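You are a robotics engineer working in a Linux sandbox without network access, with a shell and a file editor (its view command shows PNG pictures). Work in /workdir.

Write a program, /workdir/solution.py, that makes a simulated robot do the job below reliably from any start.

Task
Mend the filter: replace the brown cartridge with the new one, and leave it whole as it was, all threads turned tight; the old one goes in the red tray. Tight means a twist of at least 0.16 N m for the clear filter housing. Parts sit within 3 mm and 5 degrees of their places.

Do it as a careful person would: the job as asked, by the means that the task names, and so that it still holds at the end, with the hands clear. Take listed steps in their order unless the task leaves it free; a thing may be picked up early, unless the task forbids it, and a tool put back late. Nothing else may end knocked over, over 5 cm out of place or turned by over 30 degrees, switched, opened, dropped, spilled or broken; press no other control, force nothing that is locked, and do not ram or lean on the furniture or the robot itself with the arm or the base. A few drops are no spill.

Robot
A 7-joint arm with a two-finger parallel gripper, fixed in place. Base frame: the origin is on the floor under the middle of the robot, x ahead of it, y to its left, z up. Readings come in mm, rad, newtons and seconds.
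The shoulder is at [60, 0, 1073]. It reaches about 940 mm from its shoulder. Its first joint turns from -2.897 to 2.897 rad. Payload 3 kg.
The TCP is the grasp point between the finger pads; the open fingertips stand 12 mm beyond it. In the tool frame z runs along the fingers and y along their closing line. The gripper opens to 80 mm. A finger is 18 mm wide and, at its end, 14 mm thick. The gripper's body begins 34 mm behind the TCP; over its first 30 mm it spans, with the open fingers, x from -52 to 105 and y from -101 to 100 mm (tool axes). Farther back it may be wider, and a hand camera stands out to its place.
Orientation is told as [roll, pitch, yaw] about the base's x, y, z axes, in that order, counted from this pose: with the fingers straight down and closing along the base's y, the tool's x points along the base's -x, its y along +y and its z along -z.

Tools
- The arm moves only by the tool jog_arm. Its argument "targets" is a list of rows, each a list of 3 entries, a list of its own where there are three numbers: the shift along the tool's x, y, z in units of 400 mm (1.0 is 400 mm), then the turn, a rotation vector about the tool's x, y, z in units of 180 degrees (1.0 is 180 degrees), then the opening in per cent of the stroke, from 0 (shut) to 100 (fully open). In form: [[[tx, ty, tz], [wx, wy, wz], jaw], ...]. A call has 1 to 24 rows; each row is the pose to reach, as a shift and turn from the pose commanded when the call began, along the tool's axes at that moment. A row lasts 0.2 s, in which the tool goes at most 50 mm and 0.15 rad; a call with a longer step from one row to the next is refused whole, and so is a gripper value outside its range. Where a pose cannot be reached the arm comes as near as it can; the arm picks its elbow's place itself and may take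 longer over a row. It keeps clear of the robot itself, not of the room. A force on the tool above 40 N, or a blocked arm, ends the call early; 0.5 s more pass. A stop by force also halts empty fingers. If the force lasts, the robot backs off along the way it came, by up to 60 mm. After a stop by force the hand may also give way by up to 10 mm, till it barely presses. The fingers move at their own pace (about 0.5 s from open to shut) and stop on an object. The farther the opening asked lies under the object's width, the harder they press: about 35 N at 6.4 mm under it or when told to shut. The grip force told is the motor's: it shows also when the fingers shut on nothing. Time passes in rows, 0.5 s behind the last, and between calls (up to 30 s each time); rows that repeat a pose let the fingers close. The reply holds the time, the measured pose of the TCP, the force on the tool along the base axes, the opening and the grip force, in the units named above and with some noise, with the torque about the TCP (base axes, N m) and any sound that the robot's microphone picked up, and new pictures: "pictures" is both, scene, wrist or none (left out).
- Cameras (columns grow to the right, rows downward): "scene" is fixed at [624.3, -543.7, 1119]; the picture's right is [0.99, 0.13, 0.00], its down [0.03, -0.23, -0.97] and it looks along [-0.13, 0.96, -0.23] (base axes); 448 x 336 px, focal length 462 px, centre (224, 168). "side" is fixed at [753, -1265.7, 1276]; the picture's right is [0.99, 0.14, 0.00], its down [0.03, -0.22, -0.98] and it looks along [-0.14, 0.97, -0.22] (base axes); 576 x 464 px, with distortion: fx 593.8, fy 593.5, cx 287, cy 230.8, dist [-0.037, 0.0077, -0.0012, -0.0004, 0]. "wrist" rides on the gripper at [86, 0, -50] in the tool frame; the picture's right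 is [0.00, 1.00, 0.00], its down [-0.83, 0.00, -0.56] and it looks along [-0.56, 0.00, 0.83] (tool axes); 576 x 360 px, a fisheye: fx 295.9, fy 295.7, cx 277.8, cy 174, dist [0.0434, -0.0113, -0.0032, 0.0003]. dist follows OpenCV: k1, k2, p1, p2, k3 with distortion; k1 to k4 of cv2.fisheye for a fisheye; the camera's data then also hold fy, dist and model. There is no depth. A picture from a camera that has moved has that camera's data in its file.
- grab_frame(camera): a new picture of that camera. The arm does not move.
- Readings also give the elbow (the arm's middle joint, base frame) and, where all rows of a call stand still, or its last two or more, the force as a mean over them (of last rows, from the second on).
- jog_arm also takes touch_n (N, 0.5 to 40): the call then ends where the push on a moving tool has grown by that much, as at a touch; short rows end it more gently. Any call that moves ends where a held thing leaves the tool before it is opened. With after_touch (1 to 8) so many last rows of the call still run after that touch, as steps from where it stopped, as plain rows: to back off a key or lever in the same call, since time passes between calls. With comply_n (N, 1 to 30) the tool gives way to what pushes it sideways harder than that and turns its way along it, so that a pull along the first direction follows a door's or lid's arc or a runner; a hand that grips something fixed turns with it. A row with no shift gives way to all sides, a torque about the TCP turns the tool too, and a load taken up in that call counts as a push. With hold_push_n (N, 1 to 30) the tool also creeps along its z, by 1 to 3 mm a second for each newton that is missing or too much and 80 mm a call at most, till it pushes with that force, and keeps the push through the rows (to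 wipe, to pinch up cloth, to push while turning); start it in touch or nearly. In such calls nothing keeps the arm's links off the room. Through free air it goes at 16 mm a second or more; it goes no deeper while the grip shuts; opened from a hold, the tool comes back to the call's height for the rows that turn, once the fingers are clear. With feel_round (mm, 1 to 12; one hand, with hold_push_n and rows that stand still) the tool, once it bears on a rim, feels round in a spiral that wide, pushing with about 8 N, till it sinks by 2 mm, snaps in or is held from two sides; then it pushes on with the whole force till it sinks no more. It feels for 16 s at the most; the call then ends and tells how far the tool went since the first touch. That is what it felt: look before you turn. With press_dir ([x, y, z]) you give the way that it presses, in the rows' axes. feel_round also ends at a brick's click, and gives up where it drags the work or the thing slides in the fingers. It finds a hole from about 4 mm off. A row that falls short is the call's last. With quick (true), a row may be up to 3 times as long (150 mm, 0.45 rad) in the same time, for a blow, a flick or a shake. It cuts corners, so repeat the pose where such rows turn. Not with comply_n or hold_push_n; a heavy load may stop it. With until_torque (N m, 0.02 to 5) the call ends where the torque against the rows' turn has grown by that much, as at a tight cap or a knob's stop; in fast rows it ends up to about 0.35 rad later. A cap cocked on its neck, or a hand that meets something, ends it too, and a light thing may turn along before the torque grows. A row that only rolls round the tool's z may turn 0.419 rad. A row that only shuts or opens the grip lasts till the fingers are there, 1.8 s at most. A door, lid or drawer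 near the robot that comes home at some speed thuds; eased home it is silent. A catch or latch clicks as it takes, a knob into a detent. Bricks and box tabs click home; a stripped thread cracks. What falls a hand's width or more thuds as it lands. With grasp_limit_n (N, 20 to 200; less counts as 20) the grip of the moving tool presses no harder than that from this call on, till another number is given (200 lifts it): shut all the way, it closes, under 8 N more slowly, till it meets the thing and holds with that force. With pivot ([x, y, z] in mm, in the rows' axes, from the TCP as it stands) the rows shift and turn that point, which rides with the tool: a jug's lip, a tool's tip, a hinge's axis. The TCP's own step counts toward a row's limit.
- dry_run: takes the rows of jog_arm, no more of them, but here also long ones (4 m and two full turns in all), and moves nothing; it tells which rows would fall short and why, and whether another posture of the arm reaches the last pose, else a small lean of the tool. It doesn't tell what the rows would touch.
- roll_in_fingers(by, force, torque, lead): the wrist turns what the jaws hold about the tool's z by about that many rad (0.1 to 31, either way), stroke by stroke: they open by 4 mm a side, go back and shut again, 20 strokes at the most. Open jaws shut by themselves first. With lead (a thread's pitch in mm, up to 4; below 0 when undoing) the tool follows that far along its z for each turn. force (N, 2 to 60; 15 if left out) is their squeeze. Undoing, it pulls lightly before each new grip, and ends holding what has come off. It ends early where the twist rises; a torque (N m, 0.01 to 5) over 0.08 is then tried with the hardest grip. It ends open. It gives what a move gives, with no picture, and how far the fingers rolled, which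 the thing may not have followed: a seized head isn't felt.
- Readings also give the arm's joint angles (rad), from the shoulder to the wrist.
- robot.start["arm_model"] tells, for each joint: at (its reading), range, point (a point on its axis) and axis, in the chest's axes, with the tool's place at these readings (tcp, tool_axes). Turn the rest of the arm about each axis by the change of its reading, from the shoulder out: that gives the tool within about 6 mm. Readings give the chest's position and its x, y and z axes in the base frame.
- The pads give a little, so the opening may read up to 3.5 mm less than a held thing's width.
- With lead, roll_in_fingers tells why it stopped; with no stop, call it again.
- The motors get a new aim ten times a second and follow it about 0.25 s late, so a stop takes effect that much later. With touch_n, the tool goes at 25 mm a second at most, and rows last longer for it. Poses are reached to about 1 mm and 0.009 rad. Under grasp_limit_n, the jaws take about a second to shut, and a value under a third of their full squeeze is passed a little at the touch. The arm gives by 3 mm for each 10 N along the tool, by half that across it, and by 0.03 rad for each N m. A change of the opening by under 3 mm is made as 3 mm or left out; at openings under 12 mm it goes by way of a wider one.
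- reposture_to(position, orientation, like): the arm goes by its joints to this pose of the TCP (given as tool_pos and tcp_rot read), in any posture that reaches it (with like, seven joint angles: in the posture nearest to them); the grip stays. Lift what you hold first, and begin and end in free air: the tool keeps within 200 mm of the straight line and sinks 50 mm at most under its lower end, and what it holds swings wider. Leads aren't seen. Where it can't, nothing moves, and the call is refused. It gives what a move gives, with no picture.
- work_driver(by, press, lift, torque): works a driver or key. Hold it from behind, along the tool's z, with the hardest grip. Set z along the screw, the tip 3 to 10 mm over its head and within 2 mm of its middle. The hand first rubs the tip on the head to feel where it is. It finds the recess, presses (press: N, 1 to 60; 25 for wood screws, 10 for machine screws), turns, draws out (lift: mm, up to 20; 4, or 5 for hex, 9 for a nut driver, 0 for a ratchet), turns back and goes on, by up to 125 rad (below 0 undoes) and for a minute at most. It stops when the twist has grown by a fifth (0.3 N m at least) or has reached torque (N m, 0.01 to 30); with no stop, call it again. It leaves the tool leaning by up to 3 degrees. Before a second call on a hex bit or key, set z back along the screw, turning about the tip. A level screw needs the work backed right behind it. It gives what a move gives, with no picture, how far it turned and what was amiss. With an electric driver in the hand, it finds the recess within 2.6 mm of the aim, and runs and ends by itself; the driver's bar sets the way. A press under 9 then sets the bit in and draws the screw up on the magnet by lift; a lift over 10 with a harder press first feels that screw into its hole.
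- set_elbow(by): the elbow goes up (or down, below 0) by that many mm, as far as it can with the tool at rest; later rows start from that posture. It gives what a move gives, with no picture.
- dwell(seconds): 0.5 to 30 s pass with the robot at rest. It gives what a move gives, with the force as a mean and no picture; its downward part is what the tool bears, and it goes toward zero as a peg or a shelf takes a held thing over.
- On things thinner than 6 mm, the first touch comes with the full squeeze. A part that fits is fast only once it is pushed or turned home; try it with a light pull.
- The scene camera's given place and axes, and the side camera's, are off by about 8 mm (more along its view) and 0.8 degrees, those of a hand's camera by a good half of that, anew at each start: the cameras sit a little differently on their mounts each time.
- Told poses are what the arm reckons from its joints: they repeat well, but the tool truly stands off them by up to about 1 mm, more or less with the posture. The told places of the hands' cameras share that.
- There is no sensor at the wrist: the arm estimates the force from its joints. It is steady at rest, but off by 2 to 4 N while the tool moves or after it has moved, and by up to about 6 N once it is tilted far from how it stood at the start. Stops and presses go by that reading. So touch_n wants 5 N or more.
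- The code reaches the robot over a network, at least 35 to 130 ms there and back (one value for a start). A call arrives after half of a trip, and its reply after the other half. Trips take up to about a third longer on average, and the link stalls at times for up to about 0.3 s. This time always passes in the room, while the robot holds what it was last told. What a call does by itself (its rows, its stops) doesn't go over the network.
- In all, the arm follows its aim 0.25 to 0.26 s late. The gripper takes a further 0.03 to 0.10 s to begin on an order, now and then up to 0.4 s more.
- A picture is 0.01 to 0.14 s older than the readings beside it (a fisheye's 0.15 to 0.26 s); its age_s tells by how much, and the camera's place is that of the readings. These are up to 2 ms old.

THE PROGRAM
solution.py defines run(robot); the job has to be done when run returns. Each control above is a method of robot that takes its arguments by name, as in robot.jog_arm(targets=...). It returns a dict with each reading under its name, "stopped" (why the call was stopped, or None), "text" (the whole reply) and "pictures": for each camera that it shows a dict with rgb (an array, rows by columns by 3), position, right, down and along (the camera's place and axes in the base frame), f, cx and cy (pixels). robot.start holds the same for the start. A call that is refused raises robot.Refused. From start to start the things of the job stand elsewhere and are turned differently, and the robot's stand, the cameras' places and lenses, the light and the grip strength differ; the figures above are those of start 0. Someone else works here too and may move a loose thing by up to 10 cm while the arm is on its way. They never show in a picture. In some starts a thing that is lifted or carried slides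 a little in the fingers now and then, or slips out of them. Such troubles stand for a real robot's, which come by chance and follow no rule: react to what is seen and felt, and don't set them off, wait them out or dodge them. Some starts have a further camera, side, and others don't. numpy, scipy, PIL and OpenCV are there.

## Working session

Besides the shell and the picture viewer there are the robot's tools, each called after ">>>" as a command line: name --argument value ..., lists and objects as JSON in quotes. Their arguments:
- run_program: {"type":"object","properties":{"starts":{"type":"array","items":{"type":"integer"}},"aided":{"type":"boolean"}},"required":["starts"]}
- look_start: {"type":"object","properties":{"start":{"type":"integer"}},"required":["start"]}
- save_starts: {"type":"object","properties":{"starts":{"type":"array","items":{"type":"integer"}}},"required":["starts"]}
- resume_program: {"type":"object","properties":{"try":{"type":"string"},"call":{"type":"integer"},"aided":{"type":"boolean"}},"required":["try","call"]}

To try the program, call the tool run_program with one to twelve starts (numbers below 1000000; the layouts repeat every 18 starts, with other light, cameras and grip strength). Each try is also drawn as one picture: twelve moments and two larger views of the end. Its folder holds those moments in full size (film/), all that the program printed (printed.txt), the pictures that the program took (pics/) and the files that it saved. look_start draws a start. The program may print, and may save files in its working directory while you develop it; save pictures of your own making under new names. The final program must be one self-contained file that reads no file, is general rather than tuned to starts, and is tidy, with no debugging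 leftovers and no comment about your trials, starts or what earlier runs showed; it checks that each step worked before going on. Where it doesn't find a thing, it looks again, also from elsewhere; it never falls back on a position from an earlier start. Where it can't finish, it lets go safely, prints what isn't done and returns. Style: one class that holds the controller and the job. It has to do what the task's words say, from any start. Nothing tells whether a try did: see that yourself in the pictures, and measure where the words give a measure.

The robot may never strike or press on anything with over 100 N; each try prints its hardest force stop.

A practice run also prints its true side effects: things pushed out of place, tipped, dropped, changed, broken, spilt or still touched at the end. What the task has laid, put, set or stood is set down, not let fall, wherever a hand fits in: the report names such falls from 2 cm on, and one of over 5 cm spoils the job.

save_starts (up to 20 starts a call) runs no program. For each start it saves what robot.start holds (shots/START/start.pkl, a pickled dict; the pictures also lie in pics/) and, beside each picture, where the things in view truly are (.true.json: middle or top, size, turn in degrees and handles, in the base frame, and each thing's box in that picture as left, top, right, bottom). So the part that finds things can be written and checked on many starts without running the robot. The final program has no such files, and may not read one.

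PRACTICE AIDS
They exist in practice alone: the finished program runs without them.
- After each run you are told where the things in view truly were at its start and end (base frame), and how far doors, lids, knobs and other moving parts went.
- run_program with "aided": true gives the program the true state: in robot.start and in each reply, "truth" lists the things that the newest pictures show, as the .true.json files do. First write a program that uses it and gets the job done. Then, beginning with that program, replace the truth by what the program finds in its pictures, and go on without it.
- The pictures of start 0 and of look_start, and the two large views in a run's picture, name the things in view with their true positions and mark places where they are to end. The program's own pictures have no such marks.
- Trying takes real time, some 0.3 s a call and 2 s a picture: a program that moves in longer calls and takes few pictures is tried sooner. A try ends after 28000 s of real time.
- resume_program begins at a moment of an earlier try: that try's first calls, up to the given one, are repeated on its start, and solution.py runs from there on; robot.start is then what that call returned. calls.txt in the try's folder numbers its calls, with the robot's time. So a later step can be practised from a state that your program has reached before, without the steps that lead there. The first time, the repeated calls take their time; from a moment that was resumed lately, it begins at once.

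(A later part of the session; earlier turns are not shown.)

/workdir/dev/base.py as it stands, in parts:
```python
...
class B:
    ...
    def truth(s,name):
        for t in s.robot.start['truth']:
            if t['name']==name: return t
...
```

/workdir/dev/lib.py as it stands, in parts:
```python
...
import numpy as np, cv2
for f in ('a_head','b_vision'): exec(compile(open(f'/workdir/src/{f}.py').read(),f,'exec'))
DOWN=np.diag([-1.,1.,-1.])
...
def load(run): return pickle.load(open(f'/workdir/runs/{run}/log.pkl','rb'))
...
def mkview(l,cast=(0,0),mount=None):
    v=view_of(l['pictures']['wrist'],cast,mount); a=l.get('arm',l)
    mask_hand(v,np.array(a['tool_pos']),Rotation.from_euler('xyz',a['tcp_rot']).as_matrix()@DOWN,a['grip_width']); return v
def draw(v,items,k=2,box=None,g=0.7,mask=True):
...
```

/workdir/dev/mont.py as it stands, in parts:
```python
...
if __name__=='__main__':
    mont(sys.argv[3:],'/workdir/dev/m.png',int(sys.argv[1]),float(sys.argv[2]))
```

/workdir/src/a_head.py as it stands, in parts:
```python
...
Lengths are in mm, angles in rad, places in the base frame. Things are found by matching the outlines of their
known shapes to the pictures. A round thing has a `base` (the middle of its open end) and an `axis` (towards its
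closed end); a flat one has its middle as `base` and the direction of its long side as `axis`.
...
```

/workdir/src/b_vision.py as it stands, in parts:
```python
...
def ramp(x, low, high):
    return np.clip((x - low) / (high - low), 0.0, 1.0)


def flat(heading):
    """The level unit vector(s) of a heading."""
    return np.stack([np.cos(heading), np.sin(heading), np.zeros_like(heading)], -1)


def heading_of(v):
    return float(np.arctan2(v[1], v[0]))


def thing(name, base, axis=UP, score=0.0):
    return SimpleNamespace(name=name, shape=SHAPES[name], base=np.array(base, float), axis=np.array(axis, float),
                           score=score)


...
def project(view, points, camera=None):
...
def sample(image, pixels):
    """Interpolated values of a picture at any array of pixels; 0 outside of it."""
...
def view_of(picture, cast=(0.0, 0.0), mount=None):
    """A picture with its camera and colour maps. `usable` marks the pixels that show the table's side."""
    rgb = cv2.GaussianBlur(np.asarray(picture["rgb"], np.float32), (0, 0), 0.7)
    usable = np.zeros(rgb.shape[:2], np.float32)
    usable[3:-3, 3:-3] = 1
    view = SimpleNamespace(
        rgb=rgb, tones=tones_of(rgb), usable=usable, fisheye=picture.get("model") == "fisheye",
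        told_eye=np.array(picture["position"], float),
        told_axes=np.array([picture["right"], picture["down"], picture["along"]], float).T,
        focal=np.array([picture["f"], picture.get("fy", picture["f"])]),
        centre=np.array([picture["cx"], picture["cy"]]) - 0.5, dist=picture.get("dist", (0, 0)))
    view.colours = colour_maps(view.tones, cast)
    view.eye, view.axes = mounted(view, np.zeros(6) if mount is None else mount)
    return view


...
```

View /workdir/dev/m1.png

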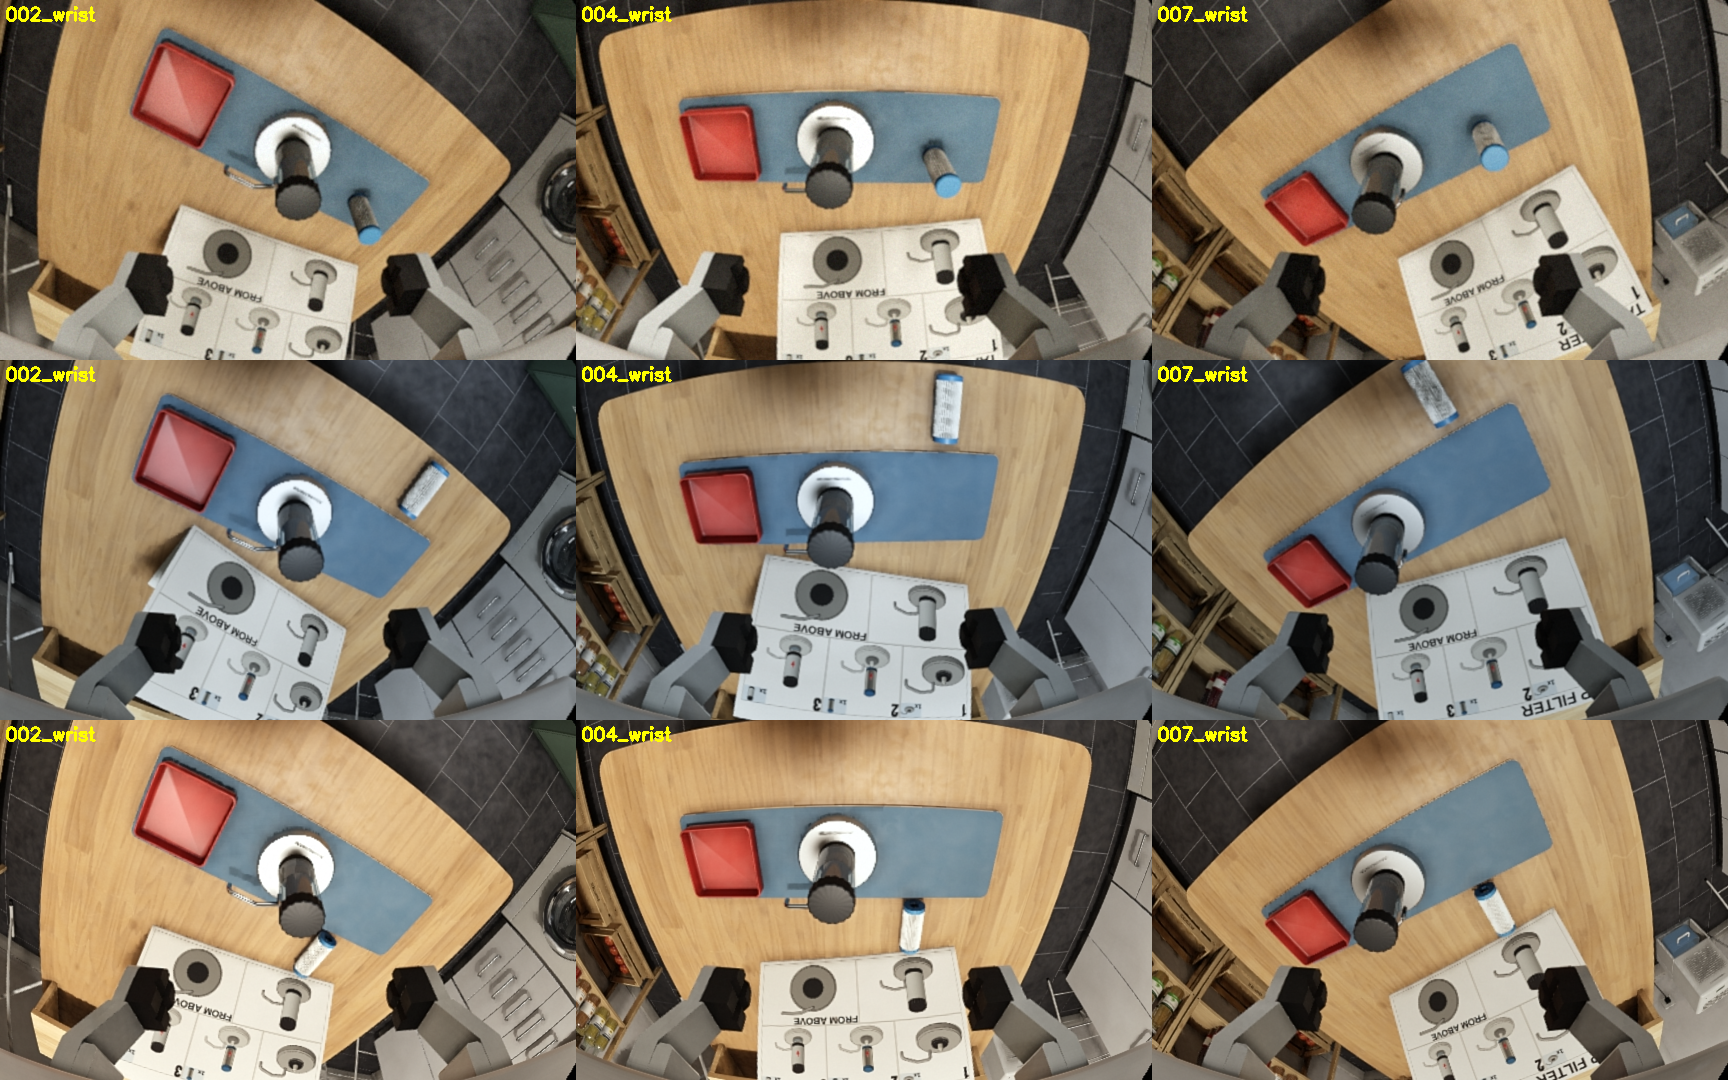

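```bash
cd /workdir && python3 - <<'E'
import cv2,numpy as np,pickle
ims=[]
for s in range(18):
    S=pickle.load(open(f'shots/{s}/start.pkl','rb'))
    im=S['pictures']['scene']['rgb'][:,:,::-1].copy()
    print(s,list(S['pictures']),im.shape,S['tool_pos'],S['tcp_rot'],S['pictures']['scene']['position'])
    im=cv2.resize(im,(336,252),interpolation=cv2.INTER_AREA); cv2.putText(im,str(s),(5,20),0,0.6,(0,255,255),2)
    ims.append(im)
cv2.imwrite('dev/m.png',np.vstack([np.hstack(ims[i:i+6]) for i in range(0,18,6)]))
E
```

```text
0 ['scene', 'wrist', 'side'] (336, 448, 3) [417.6, -76.3, 1118.7] [0.002, 0.0, -0.002] [ 624.3 -543.7 1119. ]
1 ['scene', 'wrist', 'side'] (336, 448, 3) [398.2, 276.9, 1020.0] [0.0, 0.0, 0.0] [ 786.3 -226.5 1459.9]
2 ['scene', 'wrist', 'side'] (336, 448, 3) [175.0, 429.1, 1026.0] [0.0, 0.0, 0.0] [-948.1  850.8 1377.7]
3 ['scene', 'wrist', 'side'] (336, 448, 3) [85.4, 473.6, 1074.8] [0.0, -0.002, 0.002] [ 855.3 -732.5 1193.7]
4 ['scene', 'wrist', 'side'] (336, 448, 3) [166.1, 481.9, 1096.1] [0.0, 0.0, 0.0] [ 663.4 -677.4 1182.6]
5 ['scene', 'wrist', 'side'] (336, 448, 3) [366.0, 319.2, 1102.4] [-0.002, 0.0, 0.0] [ 729.3  -82.6 1526. ]
6 ['scene', 'wrist', 'side'] (336, 448, 3) [58.4, 490.4, 1113.1] [0.0, 0.0, 0.002] [ 339.3 -146.3 1505.1]
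7 ['scene', 'wrist', 'side'] (336, 448, 3) [517.9, -1.9, 1077.0] [0.0, 0.0, 0.0] [ 861.  -368.6 1059.9]
8 ['scene', 'wrist', 'side'] (336, 448, 3) [417.4, 336.3, 1051.2] [0.0, 0.0, 0.0] [ 117.9  753.  1522.9]
9 ['scene', 'wrist', 'side'] (336, 448, 3) [110.6, 436.6, 1099.1] [0.0, 0.0, 0.0] [ 686.  -712.9 1162.3]
10 ['scene', 'wrist', 'side'] (336, 448, 3) [480.8, 62.0, 1027.4] [0.0, 0.002, 0.002] [ -81.9  601.5 1580.1]
11 ['scene', 'wrist', 'side'] (336, 448, 3) [388.5, 133.0, 1104.1] [0.0, -0.002, 0.0] [ -53.6 1009.3 1355.7]
12 ['scene', 'wrist', 'side'] (336, 448, 3) [167.9, 494.6, 1053.1] [0.0, 0.0, 0.0] [ 839.5  -49.1 1463.1]
13 ['scene', 'wrist', 'side'] (336, 448, 3) [324.2, 456.9, 1076.6] [-0.002, 0.002, -0.002] [1017.6 -613.5 1165.5]
14 ['scene', 'wrist', 'side'] (336, 448, 3) [410.5, 2.2, 1036.2] [0.0, -0.002, 0.004] [ 389.4 -608.8 1495.9]
15 ['scene', 'wrist', 'side'] (336, 448, 3) [477.1, -89.1, 1034.0] [0.0, 0.0, 0.0] [-604.8  441.4 1205.7]
16 ['scene', 'wrist', 'side'] (336, 448, 3) [148.8, 382.1, 1053.1] [-0.002, 0.0, -0.002] [ 390.6 -458.1 1123. ]
17 ['scene', 'wrist', 'side'] (336, 448, 3) [213.7, 325.8, 1044.5] [-0.002, 0.0, 0.0] [ 875.8  -22.7 1595.3]
```

View /workdir/dev/m.png

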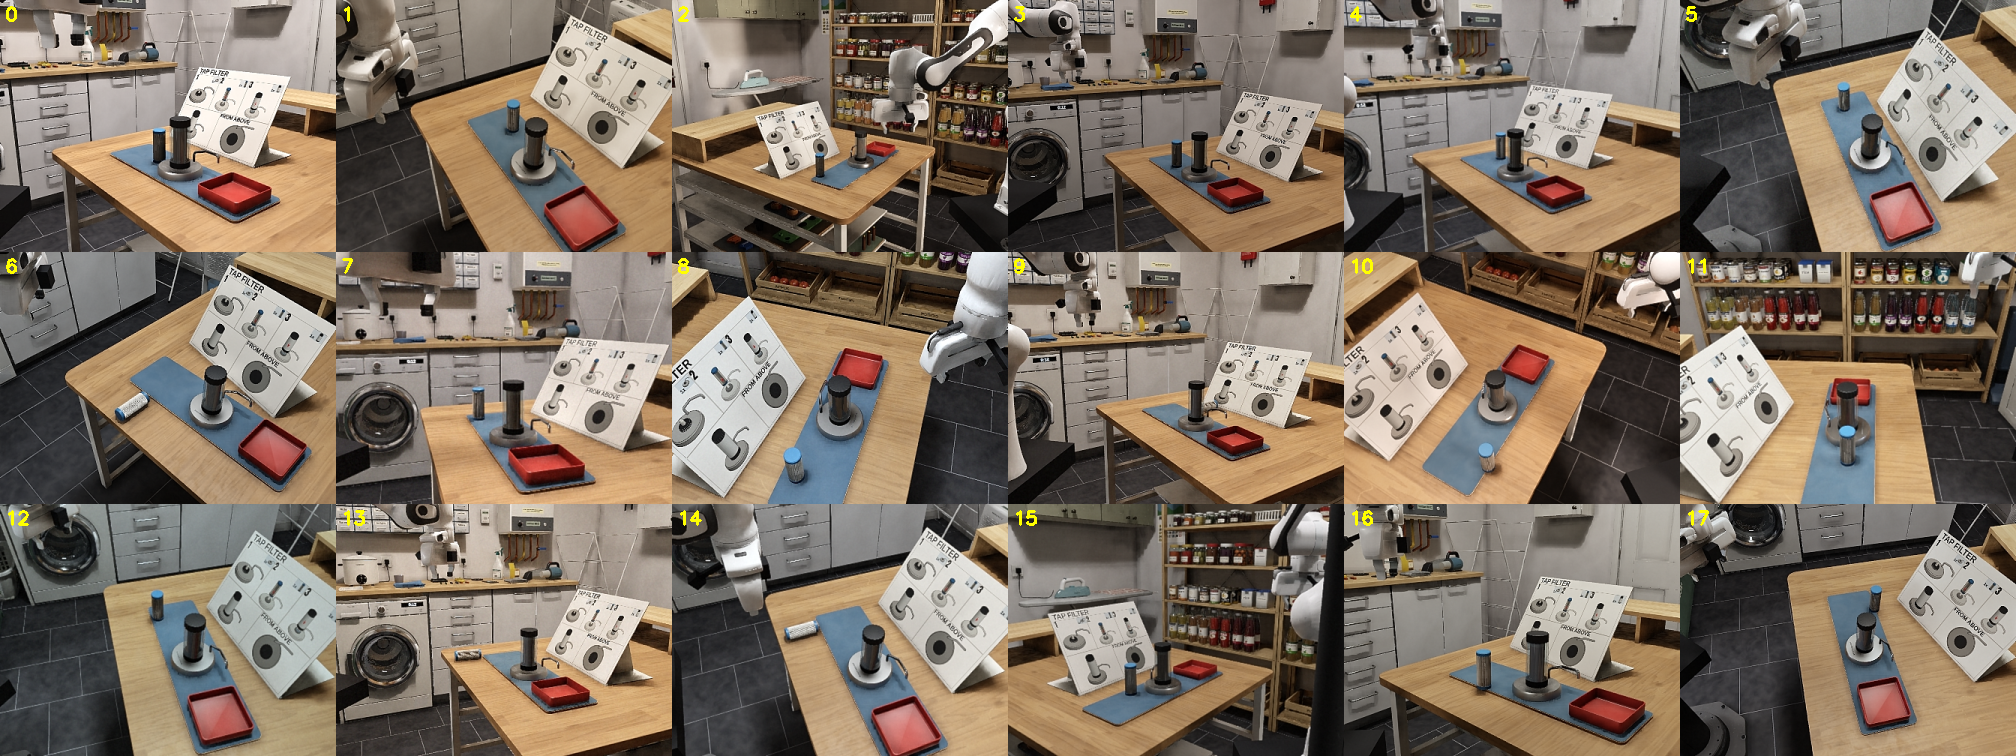

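```bash
cd /workdir && cat > src/c_find.py <<'E'


# ---------------------------------------------------------------- searching

def grid(centre, radius, step):
    """A level square grid of points."""
    steps = np.arange(-radius, radius + 1, step)
    return centre + np.stack(np.broadcast_arrays(steps[None], steps[:, None], 0.0), -1)


def colour_at(views, points, colours):
    """How well the points show one of the colours, on average over the views that hold them, and in how many."""
    total, count = 0.0, 0.0
    for view in views:
        pixels = project(view, points)
        seen = sample(view.usable, pixels)
        total = total + seen * sample(np.max([view.colours[colour] for colour in colours], 0), pixels)
        count = count + seen
    return total / (count + 0.01), count


def locate_mat(views, centre, radius, heights):
    """The place that looks most like the mat: a patch of its size, blue or red, with bare table around it."""
    step, plate, best = 20, SHAPES["mat"], thing("mat", centre)
    cells, stencils = grid(0.0, 360, step), []
    for axis in flat(np.arange(0, np.pi, np.pi / 24)):
        beyond = np.maximum(abs(cells @ axis) - plate.length / 2, abs(cells @ np.cross(UP, axis)) - plate.width / 2)
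        masks = ramp(-beyond, -10, 10), ramp(beyond, -10, 10) * (beyond < 50)
        stencils.append((axis, *(np.float32(mask / mask.sum()) for mask in masks)))
    for height in heights:
        points = grid(np.array([*centre[:2], height]), radius, step)
        patch, count = colour_at(views, points, ("blue", "red"))
        table, _ = colour_at(views, points, ("wood",))
        unseen = 0.3 * (count < 0.5)
        patch, table = np.float32(patch + unseen), np.float32(table + unseen)
        for axis, inside, around in stencils:
            scores = cv2.filter2D(patch, -1, inside) * cv2.filter2D(table, -1, around)
            if scores.max() > best.score:
                best = thing("mat", points.reshape(-1, 3)[scores.argmax()], axis, scores.max())
    return best
E
sed -i "s/for f in ('a_head','b_vision')/for f in ('a_head','b_vision','c_find')/" dev/lib.py
cat > dev/t2.py <<'E'
from lib import *
import json
for s in range(36):
    S=pickle.load(open(f'/workdir/shots/{s}/start.pkl','rb'))
    T=None
    for f in glob.glob(f'/workdir/shots/{s}/pics/*.true.json'):
        for t in json.load(open(f))['things']:
            if 'mat' in t['name']: T=t
    out=[]
    for names in (['scene'],['scene','wrist'],list(S['pictures'])):
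        V=[mkview(S) if n=='wrist' else view_of(S['pictures'][n]) for n in names]
        t=time.time()
        m=locate_mat(V,np.array([60,0,0.]),1100,np.arange(500,1000,25))
        out.append('%s %4.0f %.2f'%((m.base-T['centre']).round(),(np.degrees(heading_of(m.axis))-T['yaw']+90)%180-90,m.score))
    print(s,len(S['pictures']),' | '.join(out),'%.1f'%(time.time()-t))
E
cd dev && python3 t2.py
```

```text
Traceback (most recent call last):
  File "/workdir/dev/t2.py", line 14, in <module>
    out.append('%s %4.0f %.2f'%((m.base-T['centre']).round(),(np.degrees(heading_of(m.axis))-T['yaw']+90)%180-90,m.score))
                                        ~^^^^^^^^^^
TypeError: 'NoneType' object is not subscriptable
```

```bash
cd /workdir && python3 - <<'E'
import json,glob
TT={}
for s in range(36):
    for f in glob.glob(f'/workdir/shots/{s}/pics/*.true.json'):
        for t in json.load(open(f))['things']:
            TT.setdefault(s%18,{})[t['name']]=t
for s in range(18): print(s,sorted(k[:9] for k in TT[s]))
json.dump(TT,open('dev/truth.json','w'))
E
cat >> dev/lib.py <<'E'
import json
TT=json.load(open('/workdir/dev/truth.json'))
def true(s):
    T=TT[str(s%18)]; H=T['clear filter housing']; u=flat(np.radians(H['yaw'])); v=np.cross(UP,u); f=np.array([*H['centre'][:2],738.])
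    return SimpleNamespace(u=u,v=v,foot=f,mat=f+5*v,tray=np.array([*T['red tray']['top'][:2],768.]),new=T.get('new cartridge'))
E
cd dev && python3 - <<'E'
import re
s=open('t2.py').read()
s=s[:s.index('    T=None')]+"    T=true(s)\n"+s[s.index('    out=[]'):]
s=s.replace("T['centre']","T.mat").replace("T['yaw']","np.degrees(heading_of(T.u))")
open('t2.py','w').write(s)
E
python3 t2.py
```

```text
0 ['blue filt', 'brown car', 'clear fil', 'filter fo', 'new cartr', 'red tray']
1 ['blue filt', 'brown car', 'clear fil', 'filter fo', 'new cartr', 'red tray']
2 ['brown car', 'clear fil', 'new cartr', 'red tray']
3 ['brown car', 'clear fil', 'new cartr', 'red tray']
4 ['blue filt', 'brown car', 'clear fil', 'filter fo', 'new cartr', 'red tray']
5 ['blue filt', 'brown car', 'clear fil', 'filter fo', 'new cartr', 'red tray']
6 ['brown car', 'clear fil', 'new cartr', 'red tray']
7 ['brown car', 'clear fil', 'new cartr', 'red tray']
8 ['blue filt', 'brown car', 'clear fil', 'filter fo', 'new cartr', 'red tray']
9 ['brown car', 'clear fil', 'new cartr', 'red tray']
10 ['blue filt', 'brown car', 'clear fil', 'filter fo', 'new cartr', 'red tray']
11 ['brown car', 'clear fil', 'new cartr', 'red tray']
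12 ['brown car', 'clear fil', 'new cartr', 'red tray']
13 ['blue filt', 'brown car', 'clear fil', 'filter fo', 'new cartr', 'red tray']
14 ['blue filt', 'brown car', 'clear fil', 'filter fo', 'new cartr', 'red tray']
15 ['blue filt', 'brown car', 'clear fil', 'filter fo', 'new cartr', 'red tray']
16 ['blue filt', 'brown car', 'clear fil', 'filter fo', 'new cartr', 'red tray']
17 ['brown car', 'clear fil', 'new cartr', 'red tray']Traceback (most recent call last):
  File "/workdir/dev/t2.py", line 5, in <module>
    T=true(s)
  File "/workdir/dev/lib.py", line 30, in true
    return SimpleNamespace(u=u,v=v,foot=f,mat=f+5*v,tray=np.array([*T['red tray']['top'][:2],768.]),new=T.get('new cartridge'))
                                                                    ~~~~~~~~~~~~~^^^^^^^
KeyError: 'top'
```

```bash
cd /workdir/dev && python3 - <<'E'
import json
T=json.load(open('truth.json'))
for s in range(18): print(s,T[str(s)]['red tray'], T[str(s)]['clear filter housing']['centre'],T[str(s)]['clear filter housing']['yaw'],T[str(s)]['new cartridge']['centre'])
E
sed -i "s/\*T\['red tray'\]\['top'\]\[:2\]/*T['red tray'].get('top',T['red tray'].get('centre'))[:2]/" lib.py && python3 t2.py
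```

```text
0 {'name': 'red tray', 'centre': [686.0, 226.0, 753.0], 'size': [130.0, 130.0, 30.0], 'yaw': -45.0, 'tilt': 0, 'foot_top_z': [738.0, 768.0], 'box': [268, 231, 360, 320]} [541.0, 364.0, 830.0] -45.0 [469.0, 448.0, 789.0]
1 {'name': 'red tray', 'top': [827.0, 297.0, 742.0], 'size': [120.0, 120.0], 'yaw': -45.0} [682.0, 435.0, 830.0] -45.0 [586.0, 578.0, 789.0]
2 {'name': 'red tray', 'top': [721.0, 332.0, 742.0], 'size': [120.0, 120.0], 'yaw': -45.0} [576.0, 470.0, 830.0] -45.0 [470.0, 681.0, 789.0]
3 {'name': 'red tray', 'top': [757.0, 297.0, 742.0], 'size': [120.0, 120.0], 'yaw': -45.0} [612.0, 435.0, 830.0] -45.0 [504.0, 514.0, 789.0]
4 {'name': 'red tray', 'top': [615.0, 297.0, 742.0], 'size': [120.0, 120.0], 'yaw': -45.0} [470.0, 435.0, 830.0] -45.0 [383.0, 599.0, 789.0]
5 {'name': 'red tray', 'centre': [686.0, 297.0, 753.0], 'size': [130.0, 130.0, 30.0], 'yaw': -45.0, 'tilt': 0, 'foot_top_z': [738.0, 768.0], 'box': [255, 230, 334, 270]} [541.0, 435.0, 830.0] -45.0 [381.0, 586.0, 789.0]
6 {'name': 'red tray', 'top': [615.0, 368.0, 742.0], 'size': [120.0, 120.0], 'yaw': -45.0} [470.0, 506.0, 830.0] -45.0 [240.0, 521.0, 750.0]
7 {'name': 'red tray', 'top': [615.0, 297.0, 742.0], 'size': [120.0, 120.0], 'yaw': -45.0} [470.0, 435.0, 830.0] -45.0 [284.0, 556.0, 789.0]
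8 {'name': 'red tray', 'top': [757.0, 368.0, 742.0], 'size': [120.0, 120.0], 'yaw': -45.0} [612.0, 506.0, 830.0] -45.0 [514.0, 674.0, 789.0]
9 {'name': 'red tray', 'top': [651.0, 332.0, 742.0], 'size': [120.0, 120.0], 'yaw': -45.0} [506.0, 470.0, 830.0] -45.0 [514.0, 671.0, 750.0]
10 {'name': 'red tray', 'centre': [615.0, 368.0, 753.0], 'size': [130.0, 130.0, 30.0], 'yaw': -45.0, 'tilt': 0, 'foot_top_z': [738.0, 768.0], 'box': [253, 254, 363, 317]} [470.0, 506.0, 830.0] -45.0 [289.0, 578.0, 789.0]
11 {'name': 'red tray', 'top': [651.0, 403.0, 742.0], 'size': [120.0, 120.0], 'yaw': -45.0} [506.0, 541.0, 830.0] -45.0 [421.0, 614.0, 789.0]
12 {'name': 'red tray', 'top': [721.0, 403.0, 742.0], 'size': [120.0, 120.0], 'yaw': -45.0} [576.0, 541.0, 830.0] -45.0 [386.0, 653.0, 789.0]
13 {'name': 'red tray', 'top': [792.0, 332.0, 742.0], 'size': [120.0, 120.0], 'yaw': -45.0} [647.0, 470.0, 830.0] -45.0 [359.0, 557.0, 750.0]
14 {'name': 'red tray', 'top': [695.0, -275.0, 742.0], 'size': [120.0, 120.0], 'yaw': -90.0} [690.0, -75.0, 830.0] -90.0 [548.0, 141.0, 750.0]
15 {'name': 'red tray', 'centre': [686.0, 226.0, 753.0], 'size': [130.0, 130.0, 30.0], 'yaw': -45.0, 'tilt': 0, 'foot_top_z': [738.0, 768.0], 'box': [226, 198, 273, 220]} [541.0, 364.0, 830.0] -45.0 [503.0, 474.0, 789.0]
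16 {'name': 'red tray', 'centre': [651.0, 262.0, 753.0], 'size': [130.0, 130.0, 30.0], 'yaw': -45.0, 'tilt': 0, 'foot_top_z': [738.0, 768.0], 'box': [274, 252, 383, 316]} [506.0, 400.0, 830.0] -45.0 [366.0, 436.0, 789.0]
17 {'name': 'red tray', 'top': [757.0, 368.0, 742.0], 'size': [120.0, 120.0], 'yaw': -45.0} [612.0, 506.0, 830.0] -45.0 [547.0, 690.0, 789.0]
0 3 [ -5. -28.  37.]    0 0.54 | [ -5. -28.  37.]    0 0.53 | [-25.  12.  12.]    0 0.45 1.0
1 3 [ 14.   1. -13.]    0 0.54 | [ 14.   1. -13.]    0 0.60 | [ 14.   1. -13.]    0 0.63 0.9
2 3 [-120.    6.   62.]    0 0.56 | [-20. -14.  12.]    0 0.56 | [  0.   6. -13.]    0 0.56 0.9
3 3 [  4. -39. -13.]    0 0.53 | [ 24. -39. -13.]    0 0.47 | [ 24. -19. -13.]    0 0.46 0.9
4 3 [  6. -79.  12.]    8 0.55 | [  6. -19. -13.]    0 0.52 | [ 686. -419.  112.]   45 0.55 0.9
5 3 [ -5.  41. -38.]    0 0.52 | [ 15.   1. -13.]    0 0.54 | [ 15.   1. -13.]    0 0.43 0.9
6 3 [-14. -10.  12.]    0 0.62 | [-14. -10.  12.]    0 0.64 | [-14. -10.  12.]    0 0.67 1.0
7 3 [-14.   1. -13.]    0 0.49 | [  6.   1. -13.]    8 0.49 | [  6.   1. -13.]    0 0.49 1.0
8 3 [ 44. -30. -13.]    0 0.56 | [  4. -10.  12.]    0 0.62 | [  4. -10.  12.]    0 0.65 0.9
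9 3 [ 10. -54.  12.]    0 0.52 | [ 10.   6. -13.]    0 0.56 | [ 650. -334.   87.]   45 0.55 0.9
10 3 [  6. -10.  12.]    0 0.62 | [  6. -10.  12.]    0 0.63 | [  6. -10.  12.]    0 0.65 0.9
11 3 [ 50. -45. -38.]    0 0.50 | [-10.  -5.  12.]    0 0.49 | [-10.  -5.  12.]    0 0.56 0.9
12 3 [ 0. -5. 12.]    0 0.57 | [ 0. -5. 12.]    0 0.52 | [  0.  -5. -13.]    0 0.59 0.9
13 3 [ 29. -34.  12.]    0 0.48 | [  9. -14.  12.]    0 0.54 | [  9. -14.  12.]    0 0.52 0.9
14 3 [  5.  35. -63.]    0 0.55 | [-15. -25.  12.]    0 0.58 | [-15.  -5.  12.]    0 0.58 0.9
15 3 [-65.  -8.  37.]    0 0.60 | [-5. -8. 12.]    0 0.59 | [ 15. -28.  12.]    0 0.55 0.9
16 3 [ 10.  16. -13.]    0 0.49 | [ 10.  16. -13.]    0 0.51 | [ 10.  16. -13.]    0 0.51 0.9
17 3 [-16.  10.  12.]    0 0.60 | [-16.  10.  12.]    0 0.51 | [-16.  10.  12.]    0 0.55 0.9
18 3 [ 15.  32. -38.]    0 0.51 | [15. -8. 12.]    0 0.54 | [ 15.  -8. -13.]    0 0.59 0.9
19 3 [ 14. -19.  12.]    0 0.60 | [ 14.   1. -13.]    0 0.57 | [ 14.   1. -13.]    0 0.60 0.9
20 3 [-80.   6.  62.]    0 0.54 | [-40.   6.  37.]    0 0.56 | [  0. -14.  12.]    0 0.53 0.9
21 3 [  4. -19.  12.]    0 0.47 | [-16. -19.  12.]    0 0.49 | [-16.   1.  12.]    0 0.49 0.9
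22 3 [-14.   1.  12.]    0 0.49 | [-14.   1.  12.]    0 0.54 | [-14.   1.  12.]    0 0.52 1.0
23 3 [ 15. -39.  12.]    0 0.47 | [ -5. -19.  12.]    0 0.53 | [ -5. -19.  12.]    0 0.50 0.9
24 3 [ 126. -190.  187.]   30 0.55 | [-34.  10.  12.]    0 0.54 | [  6.  10. -13.]    0 0.51 0.9
25 3 [ 686. -319. -188.]   45 0.50 | [ 26. -39.  12.]    0 0.52 | [  6. -19.  12.]    0 0.53 0.9
26 3 [-16. -10.  12.]    0 0.56 | [-16. -10.  12.]    0 0.58 | [-16. -10.  12.]    0 0.52 0.9
27 3 [-10.  26. -13.]    0 0.42 | [-10.   6. -13.]    0 0.48 | [ 610. -354.   87.]   45 0.53 0.9
28 3 [-14.  30. -13.]    0 0.49 | [ 26. -30.  12.]    0 0.56 | [  6. -10.  12.]    0 0.52 0.9
29 3 [-10.  15. -13.]    0 0.56 | [ 10.  15. -13.]    0 0.59 | [-10.  -5.  12.]    0 0.63 0.9
30 3 [  0.  15. -13.]    0 0.60 | [  0.  15. -13.]    0 0.61 | [  0.  15. -13.]    0 0.65 0.9
31 3 [-11. -34.  37.]    0 0.56 | [-11. -14.  12.]    0 0.61 | [-11. -14.  12.]    0 0.60 1.0
32 3 [ 465.   55. -188.]  -90 0.47 | [-15.  -5.  12.]    0 0.51 | [-15.  -5.  12.]    0 0.53 0.8
33 3 [  55. -288.  212.]   30 0.56 | [-5. -8. 12.]    0 0.55 | [ 615. -468.  112.]   45 0.51 0.8
34 3 [-30.  16. -13.]    0 0.50 | [-10.  16. -13.]    0 0.56 | [-10.  16. -13.]    0 0.55 0.8
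35 3 [  4. -10.  12.]    0 0.57 | [  4. -10.  12.]    0 0.59 | [  4. -10.  12.]    0 0.66 0.8
```

```bash
cd /workdir && cat > src/c_find.py <<'E'


# ---------------------------------------------------------------- searching

def grid(centre, radius, step):
    """A level square grid of points."""
    steps = np.arange(-radius, radius + 1, step)
    return centre + np.stack(np.broadcast_arrays(steps[None], steps[:, None], 0.0), -1)


def colours_at(views, points, *colours, doubt=0.01):
    """How well the points show each of the colours, on average over the views that hold them."""
    total, count = 0.0, doubt
    for view in views:
        pixels = project(view, points)
        seen = sample(view.usable, pixels)
        total = total + seen * np.array([sample(view.colours[colour], pixels) for colour in colours])
        count = count + seen
    return total / count


def locate_mat(views, centre, radius, heights):
    """The place that looks most like the mat: a blue patch of its size with some red on it and bare table around."""
    step, plate, best = 20, SHAPES["mat"], thing("mat", centre)
    cells, stencils = grid(0.0, 360, step), []
    for axis in flat(np.arange(0, np.pi, np.pi / 24)):
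        beyond = np.maximum(abs(cells @ axis) - plate.length / 2, abs(cells @ np.cross(UP, axis)) - plate.width / 2)
        masks = ramp(-beyond, -10, 10), ramp(beyond, -10, 10) * (beyond < 50)
        stencils.append((axis, *(np.float32(mask / mask.sum()) for mask in masks)))
    for height in heights:
        points = grid(np.array([*centre[:2], height]), radius, step)
        blue, red, wood = np.float32(colours_at(views, points, "blue", "red", "wood", doubt=0.3))
        for axis, inside, around in stencils:
            blue_share, red_share = cv2.filter2D(blue, -1, inside), np.minimum(cv2.filter2D(red, -1, inside), 0.15)
            scores = (blue_share + red_share) * cv2.filter2D(wood, -1, around) * (0.25 + 5 * red_share)
            if scores.max() > best.score:
                best = thing("mat", points.reshape(-1, 3)[scores.argmax()], axis, scores.max())
    return best
E
cd dev && python3 t2.py
```

```text
0 3 [ -5. -28.  37.]    0 0.30 | [ -5. -28.  37.]    0 0.35 | [-25.  12.  12.]    0 0.33 1.2
1 3 [ -6.   1. -13.]    0 0.30 | [ -6.   1. -13.]    0 0.42 | [ -6.   1. -13.]    0 0.49 1.2
2 3 [-20. -14.  12.]    0 0.32 | [-20. -14.  12.]    0 0.40 | [  0.   6. -13.]    0 0.46 1.2
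3 3 [  4. -39. -13.]    0 0.28 | [  4.  21. -38.]    0 0.33 | [  4.   1. -13.]    0 0.35 1.2
4 3 [  6. -79.  12.]    0 0.31 | [-14.  41. -38.]    0 0.37 | [  6.   1. -13.]    0 0.39 1.2
5 3 [ -5.  41. -38.]    0 0.30 | [ -5.  21. -13.]    0 0.39 | [ 15.   1. -13.]    0 0.33 1.2
6 3 [-14. -10.  12.]    0 0.37 | [-14. -10.  12.]    0 0.46 | [-14. -10.  12.]    0 0.53 1.2
7 3 [-14.   1. -13.]    0 0.25 | [-14.   1. -13.]    0 0.29 | [  6.   1. -13.]    0 0.36 1.2
8 3 [ 44. -30. -13.]    0 0.31 | [  4. -10.  12.]    0 0.43 | [  4. -10.  12.]    0 0.50 1.1
9 3 [ 10. -54.  12.]    0 0.28 | [-10.   6. -13.]    0 0.39 | [-10.   6. -13.]    0 0.42 1.1
10 3 [  6. -10.  12.]    0 0.36 | [  6. -10.  12.]    0 0.39 | [  6. -10.  12.]    0 0.49 1.1
11 3 [ 110. -105.  -88.]    0 0.26 | [ 10. -25.  12.]    0 0.33 | [-10.  -5.  12.]    0 0.43 1.2
12 3 [ 0. -5. 12.]    0 0.32 | [-20.  15. -13.]    0 0.37 | [  0.  -5. -13.]    0 0.46 1.1
13 3 [ 29. -34.  12.]    0 0.25 | [  9. -14.  12.]    0 0.35 | [  9. -14.  12.]    0 0.37 1.1
14 3 [  5.  35. -63.]    0 0.32 | [-15. -25.  12.]    0 0.42 | [-15.  -5.  12.]    0 0.46 1.1
15 3 [-65.  -8.  37.]    0 0.35 | [-65.  -8.  37.]    0 0.38 | [-5. -8. 12.]    0 0.40 1.1
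16 3 [ 10.  16. -13.]    0 0.27 | [ 10.  16. -13.]    0 0.36 | [ 10.  16. -13.]    0 0.37 1.1
17 3 [-16.  10.  12.]    0 0.36 | [-16.  10.  12.]    0 0.35 | [-16.  10.  12.]    0 0.43 1.1
18 3 [ 15.  32. -38.]    0 0.29 | [-5. 12. 12.]    0 0.39 | [-5. -8. 12.]    0 0.47 1.1
19 3 [ 14. -19.  12.]    0 0.36 | [ 14.   1. -13.]    0 0.40 | [ 14.  21. -38.]    0 0.47 1.1
20 3 [-80.   6.  62.]    0 0.31 | [-40. -14.  37.]    0 0.39 | [  0.  26. -13.]    0 0.41 1.1
21 3 [-16. -19.  12.]    0 0.24 | [-16. -19.  12.]    0 0.31 | [-16. -19.  12.]    0 0.35 1.1
22 3 [  6. -19.  37.]    0 0.25 | [-14.   1.  12.]    0 0.36 | [-14.   1.  12.]    0 0.38 1.1
23 3 [ 15. -39.  12.]    0 0.25 | [ -5. -19.  12.]    0 0.36 | [ -5. -19.  12.]    0 0.37 1.1
24 3 [-94.  30.  37.]    0 0.31 | [-34.  10.  12.]    0 0.37 | [  6.  10. -13.]    0 0.38 1.3
25 3 [ 26. -39.  12.]    0 0.24 | [ 26. -39.  12.]    0 0.35 | [-14.  21. -13.]    0 0.39 1.3
26 3 [-16. -10.  12.]    0 0.31 | [-16. -10.  12.]    0 0.40 | [-36.  10.  12.]    0 0.40 1.3
27 3 [ 30. -34.  37.]    0 0.21 | [-30.  26. -13.]    0 0.33 | [-30.  26. -13.]    0 0.38 1.3
28 3 [  6. -10.  12.]    0 0.25 | [ 26. -30.  12.]    0 0.36 | [  6. -10.  12.]    0 0.38 1.3
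29 3 [-10.  15. -13.]    0 0.33 | [-10.  -5.  12.]    0 0.42 | [-10.  -5.  12.]    0 0.49 1.1
30 3 [  0.  15. -13.]    0 0.34 | [  0.  15. -13.]    0 0.42 | [  0.  15. -13.]    0 0.51 1.3
31 3 [-31.  26. -13.]    0 0.32 | [-11. -14.  12.]    0 0.44 | [-11. -14.  12.]    0 0.48 1.3
32 3 [ 25.  15. -13.]    0 0.21 | [-15.  -5.  12.]    0 0.35 | [-15.  15.  12.]    0 0.40 1.3
33 3 [-65. -28.  37.]    0 0.32 | [-25.  -8.  12.]    0 0.39 | [ -5.  12. -13.]    0 0.39 1.3
34 3 [-30.  16. -13.]    0 0.28 | [-10.  16. -13.]    0 0.38 | [-10.  16. -13.]    0 0.42 1.2
35 3 [  4. -10.  12.]    0 0.31 | [  4. -10.  12.]    0 0.37 | [  4. -10.  12.]    0 0.49 1.3
```

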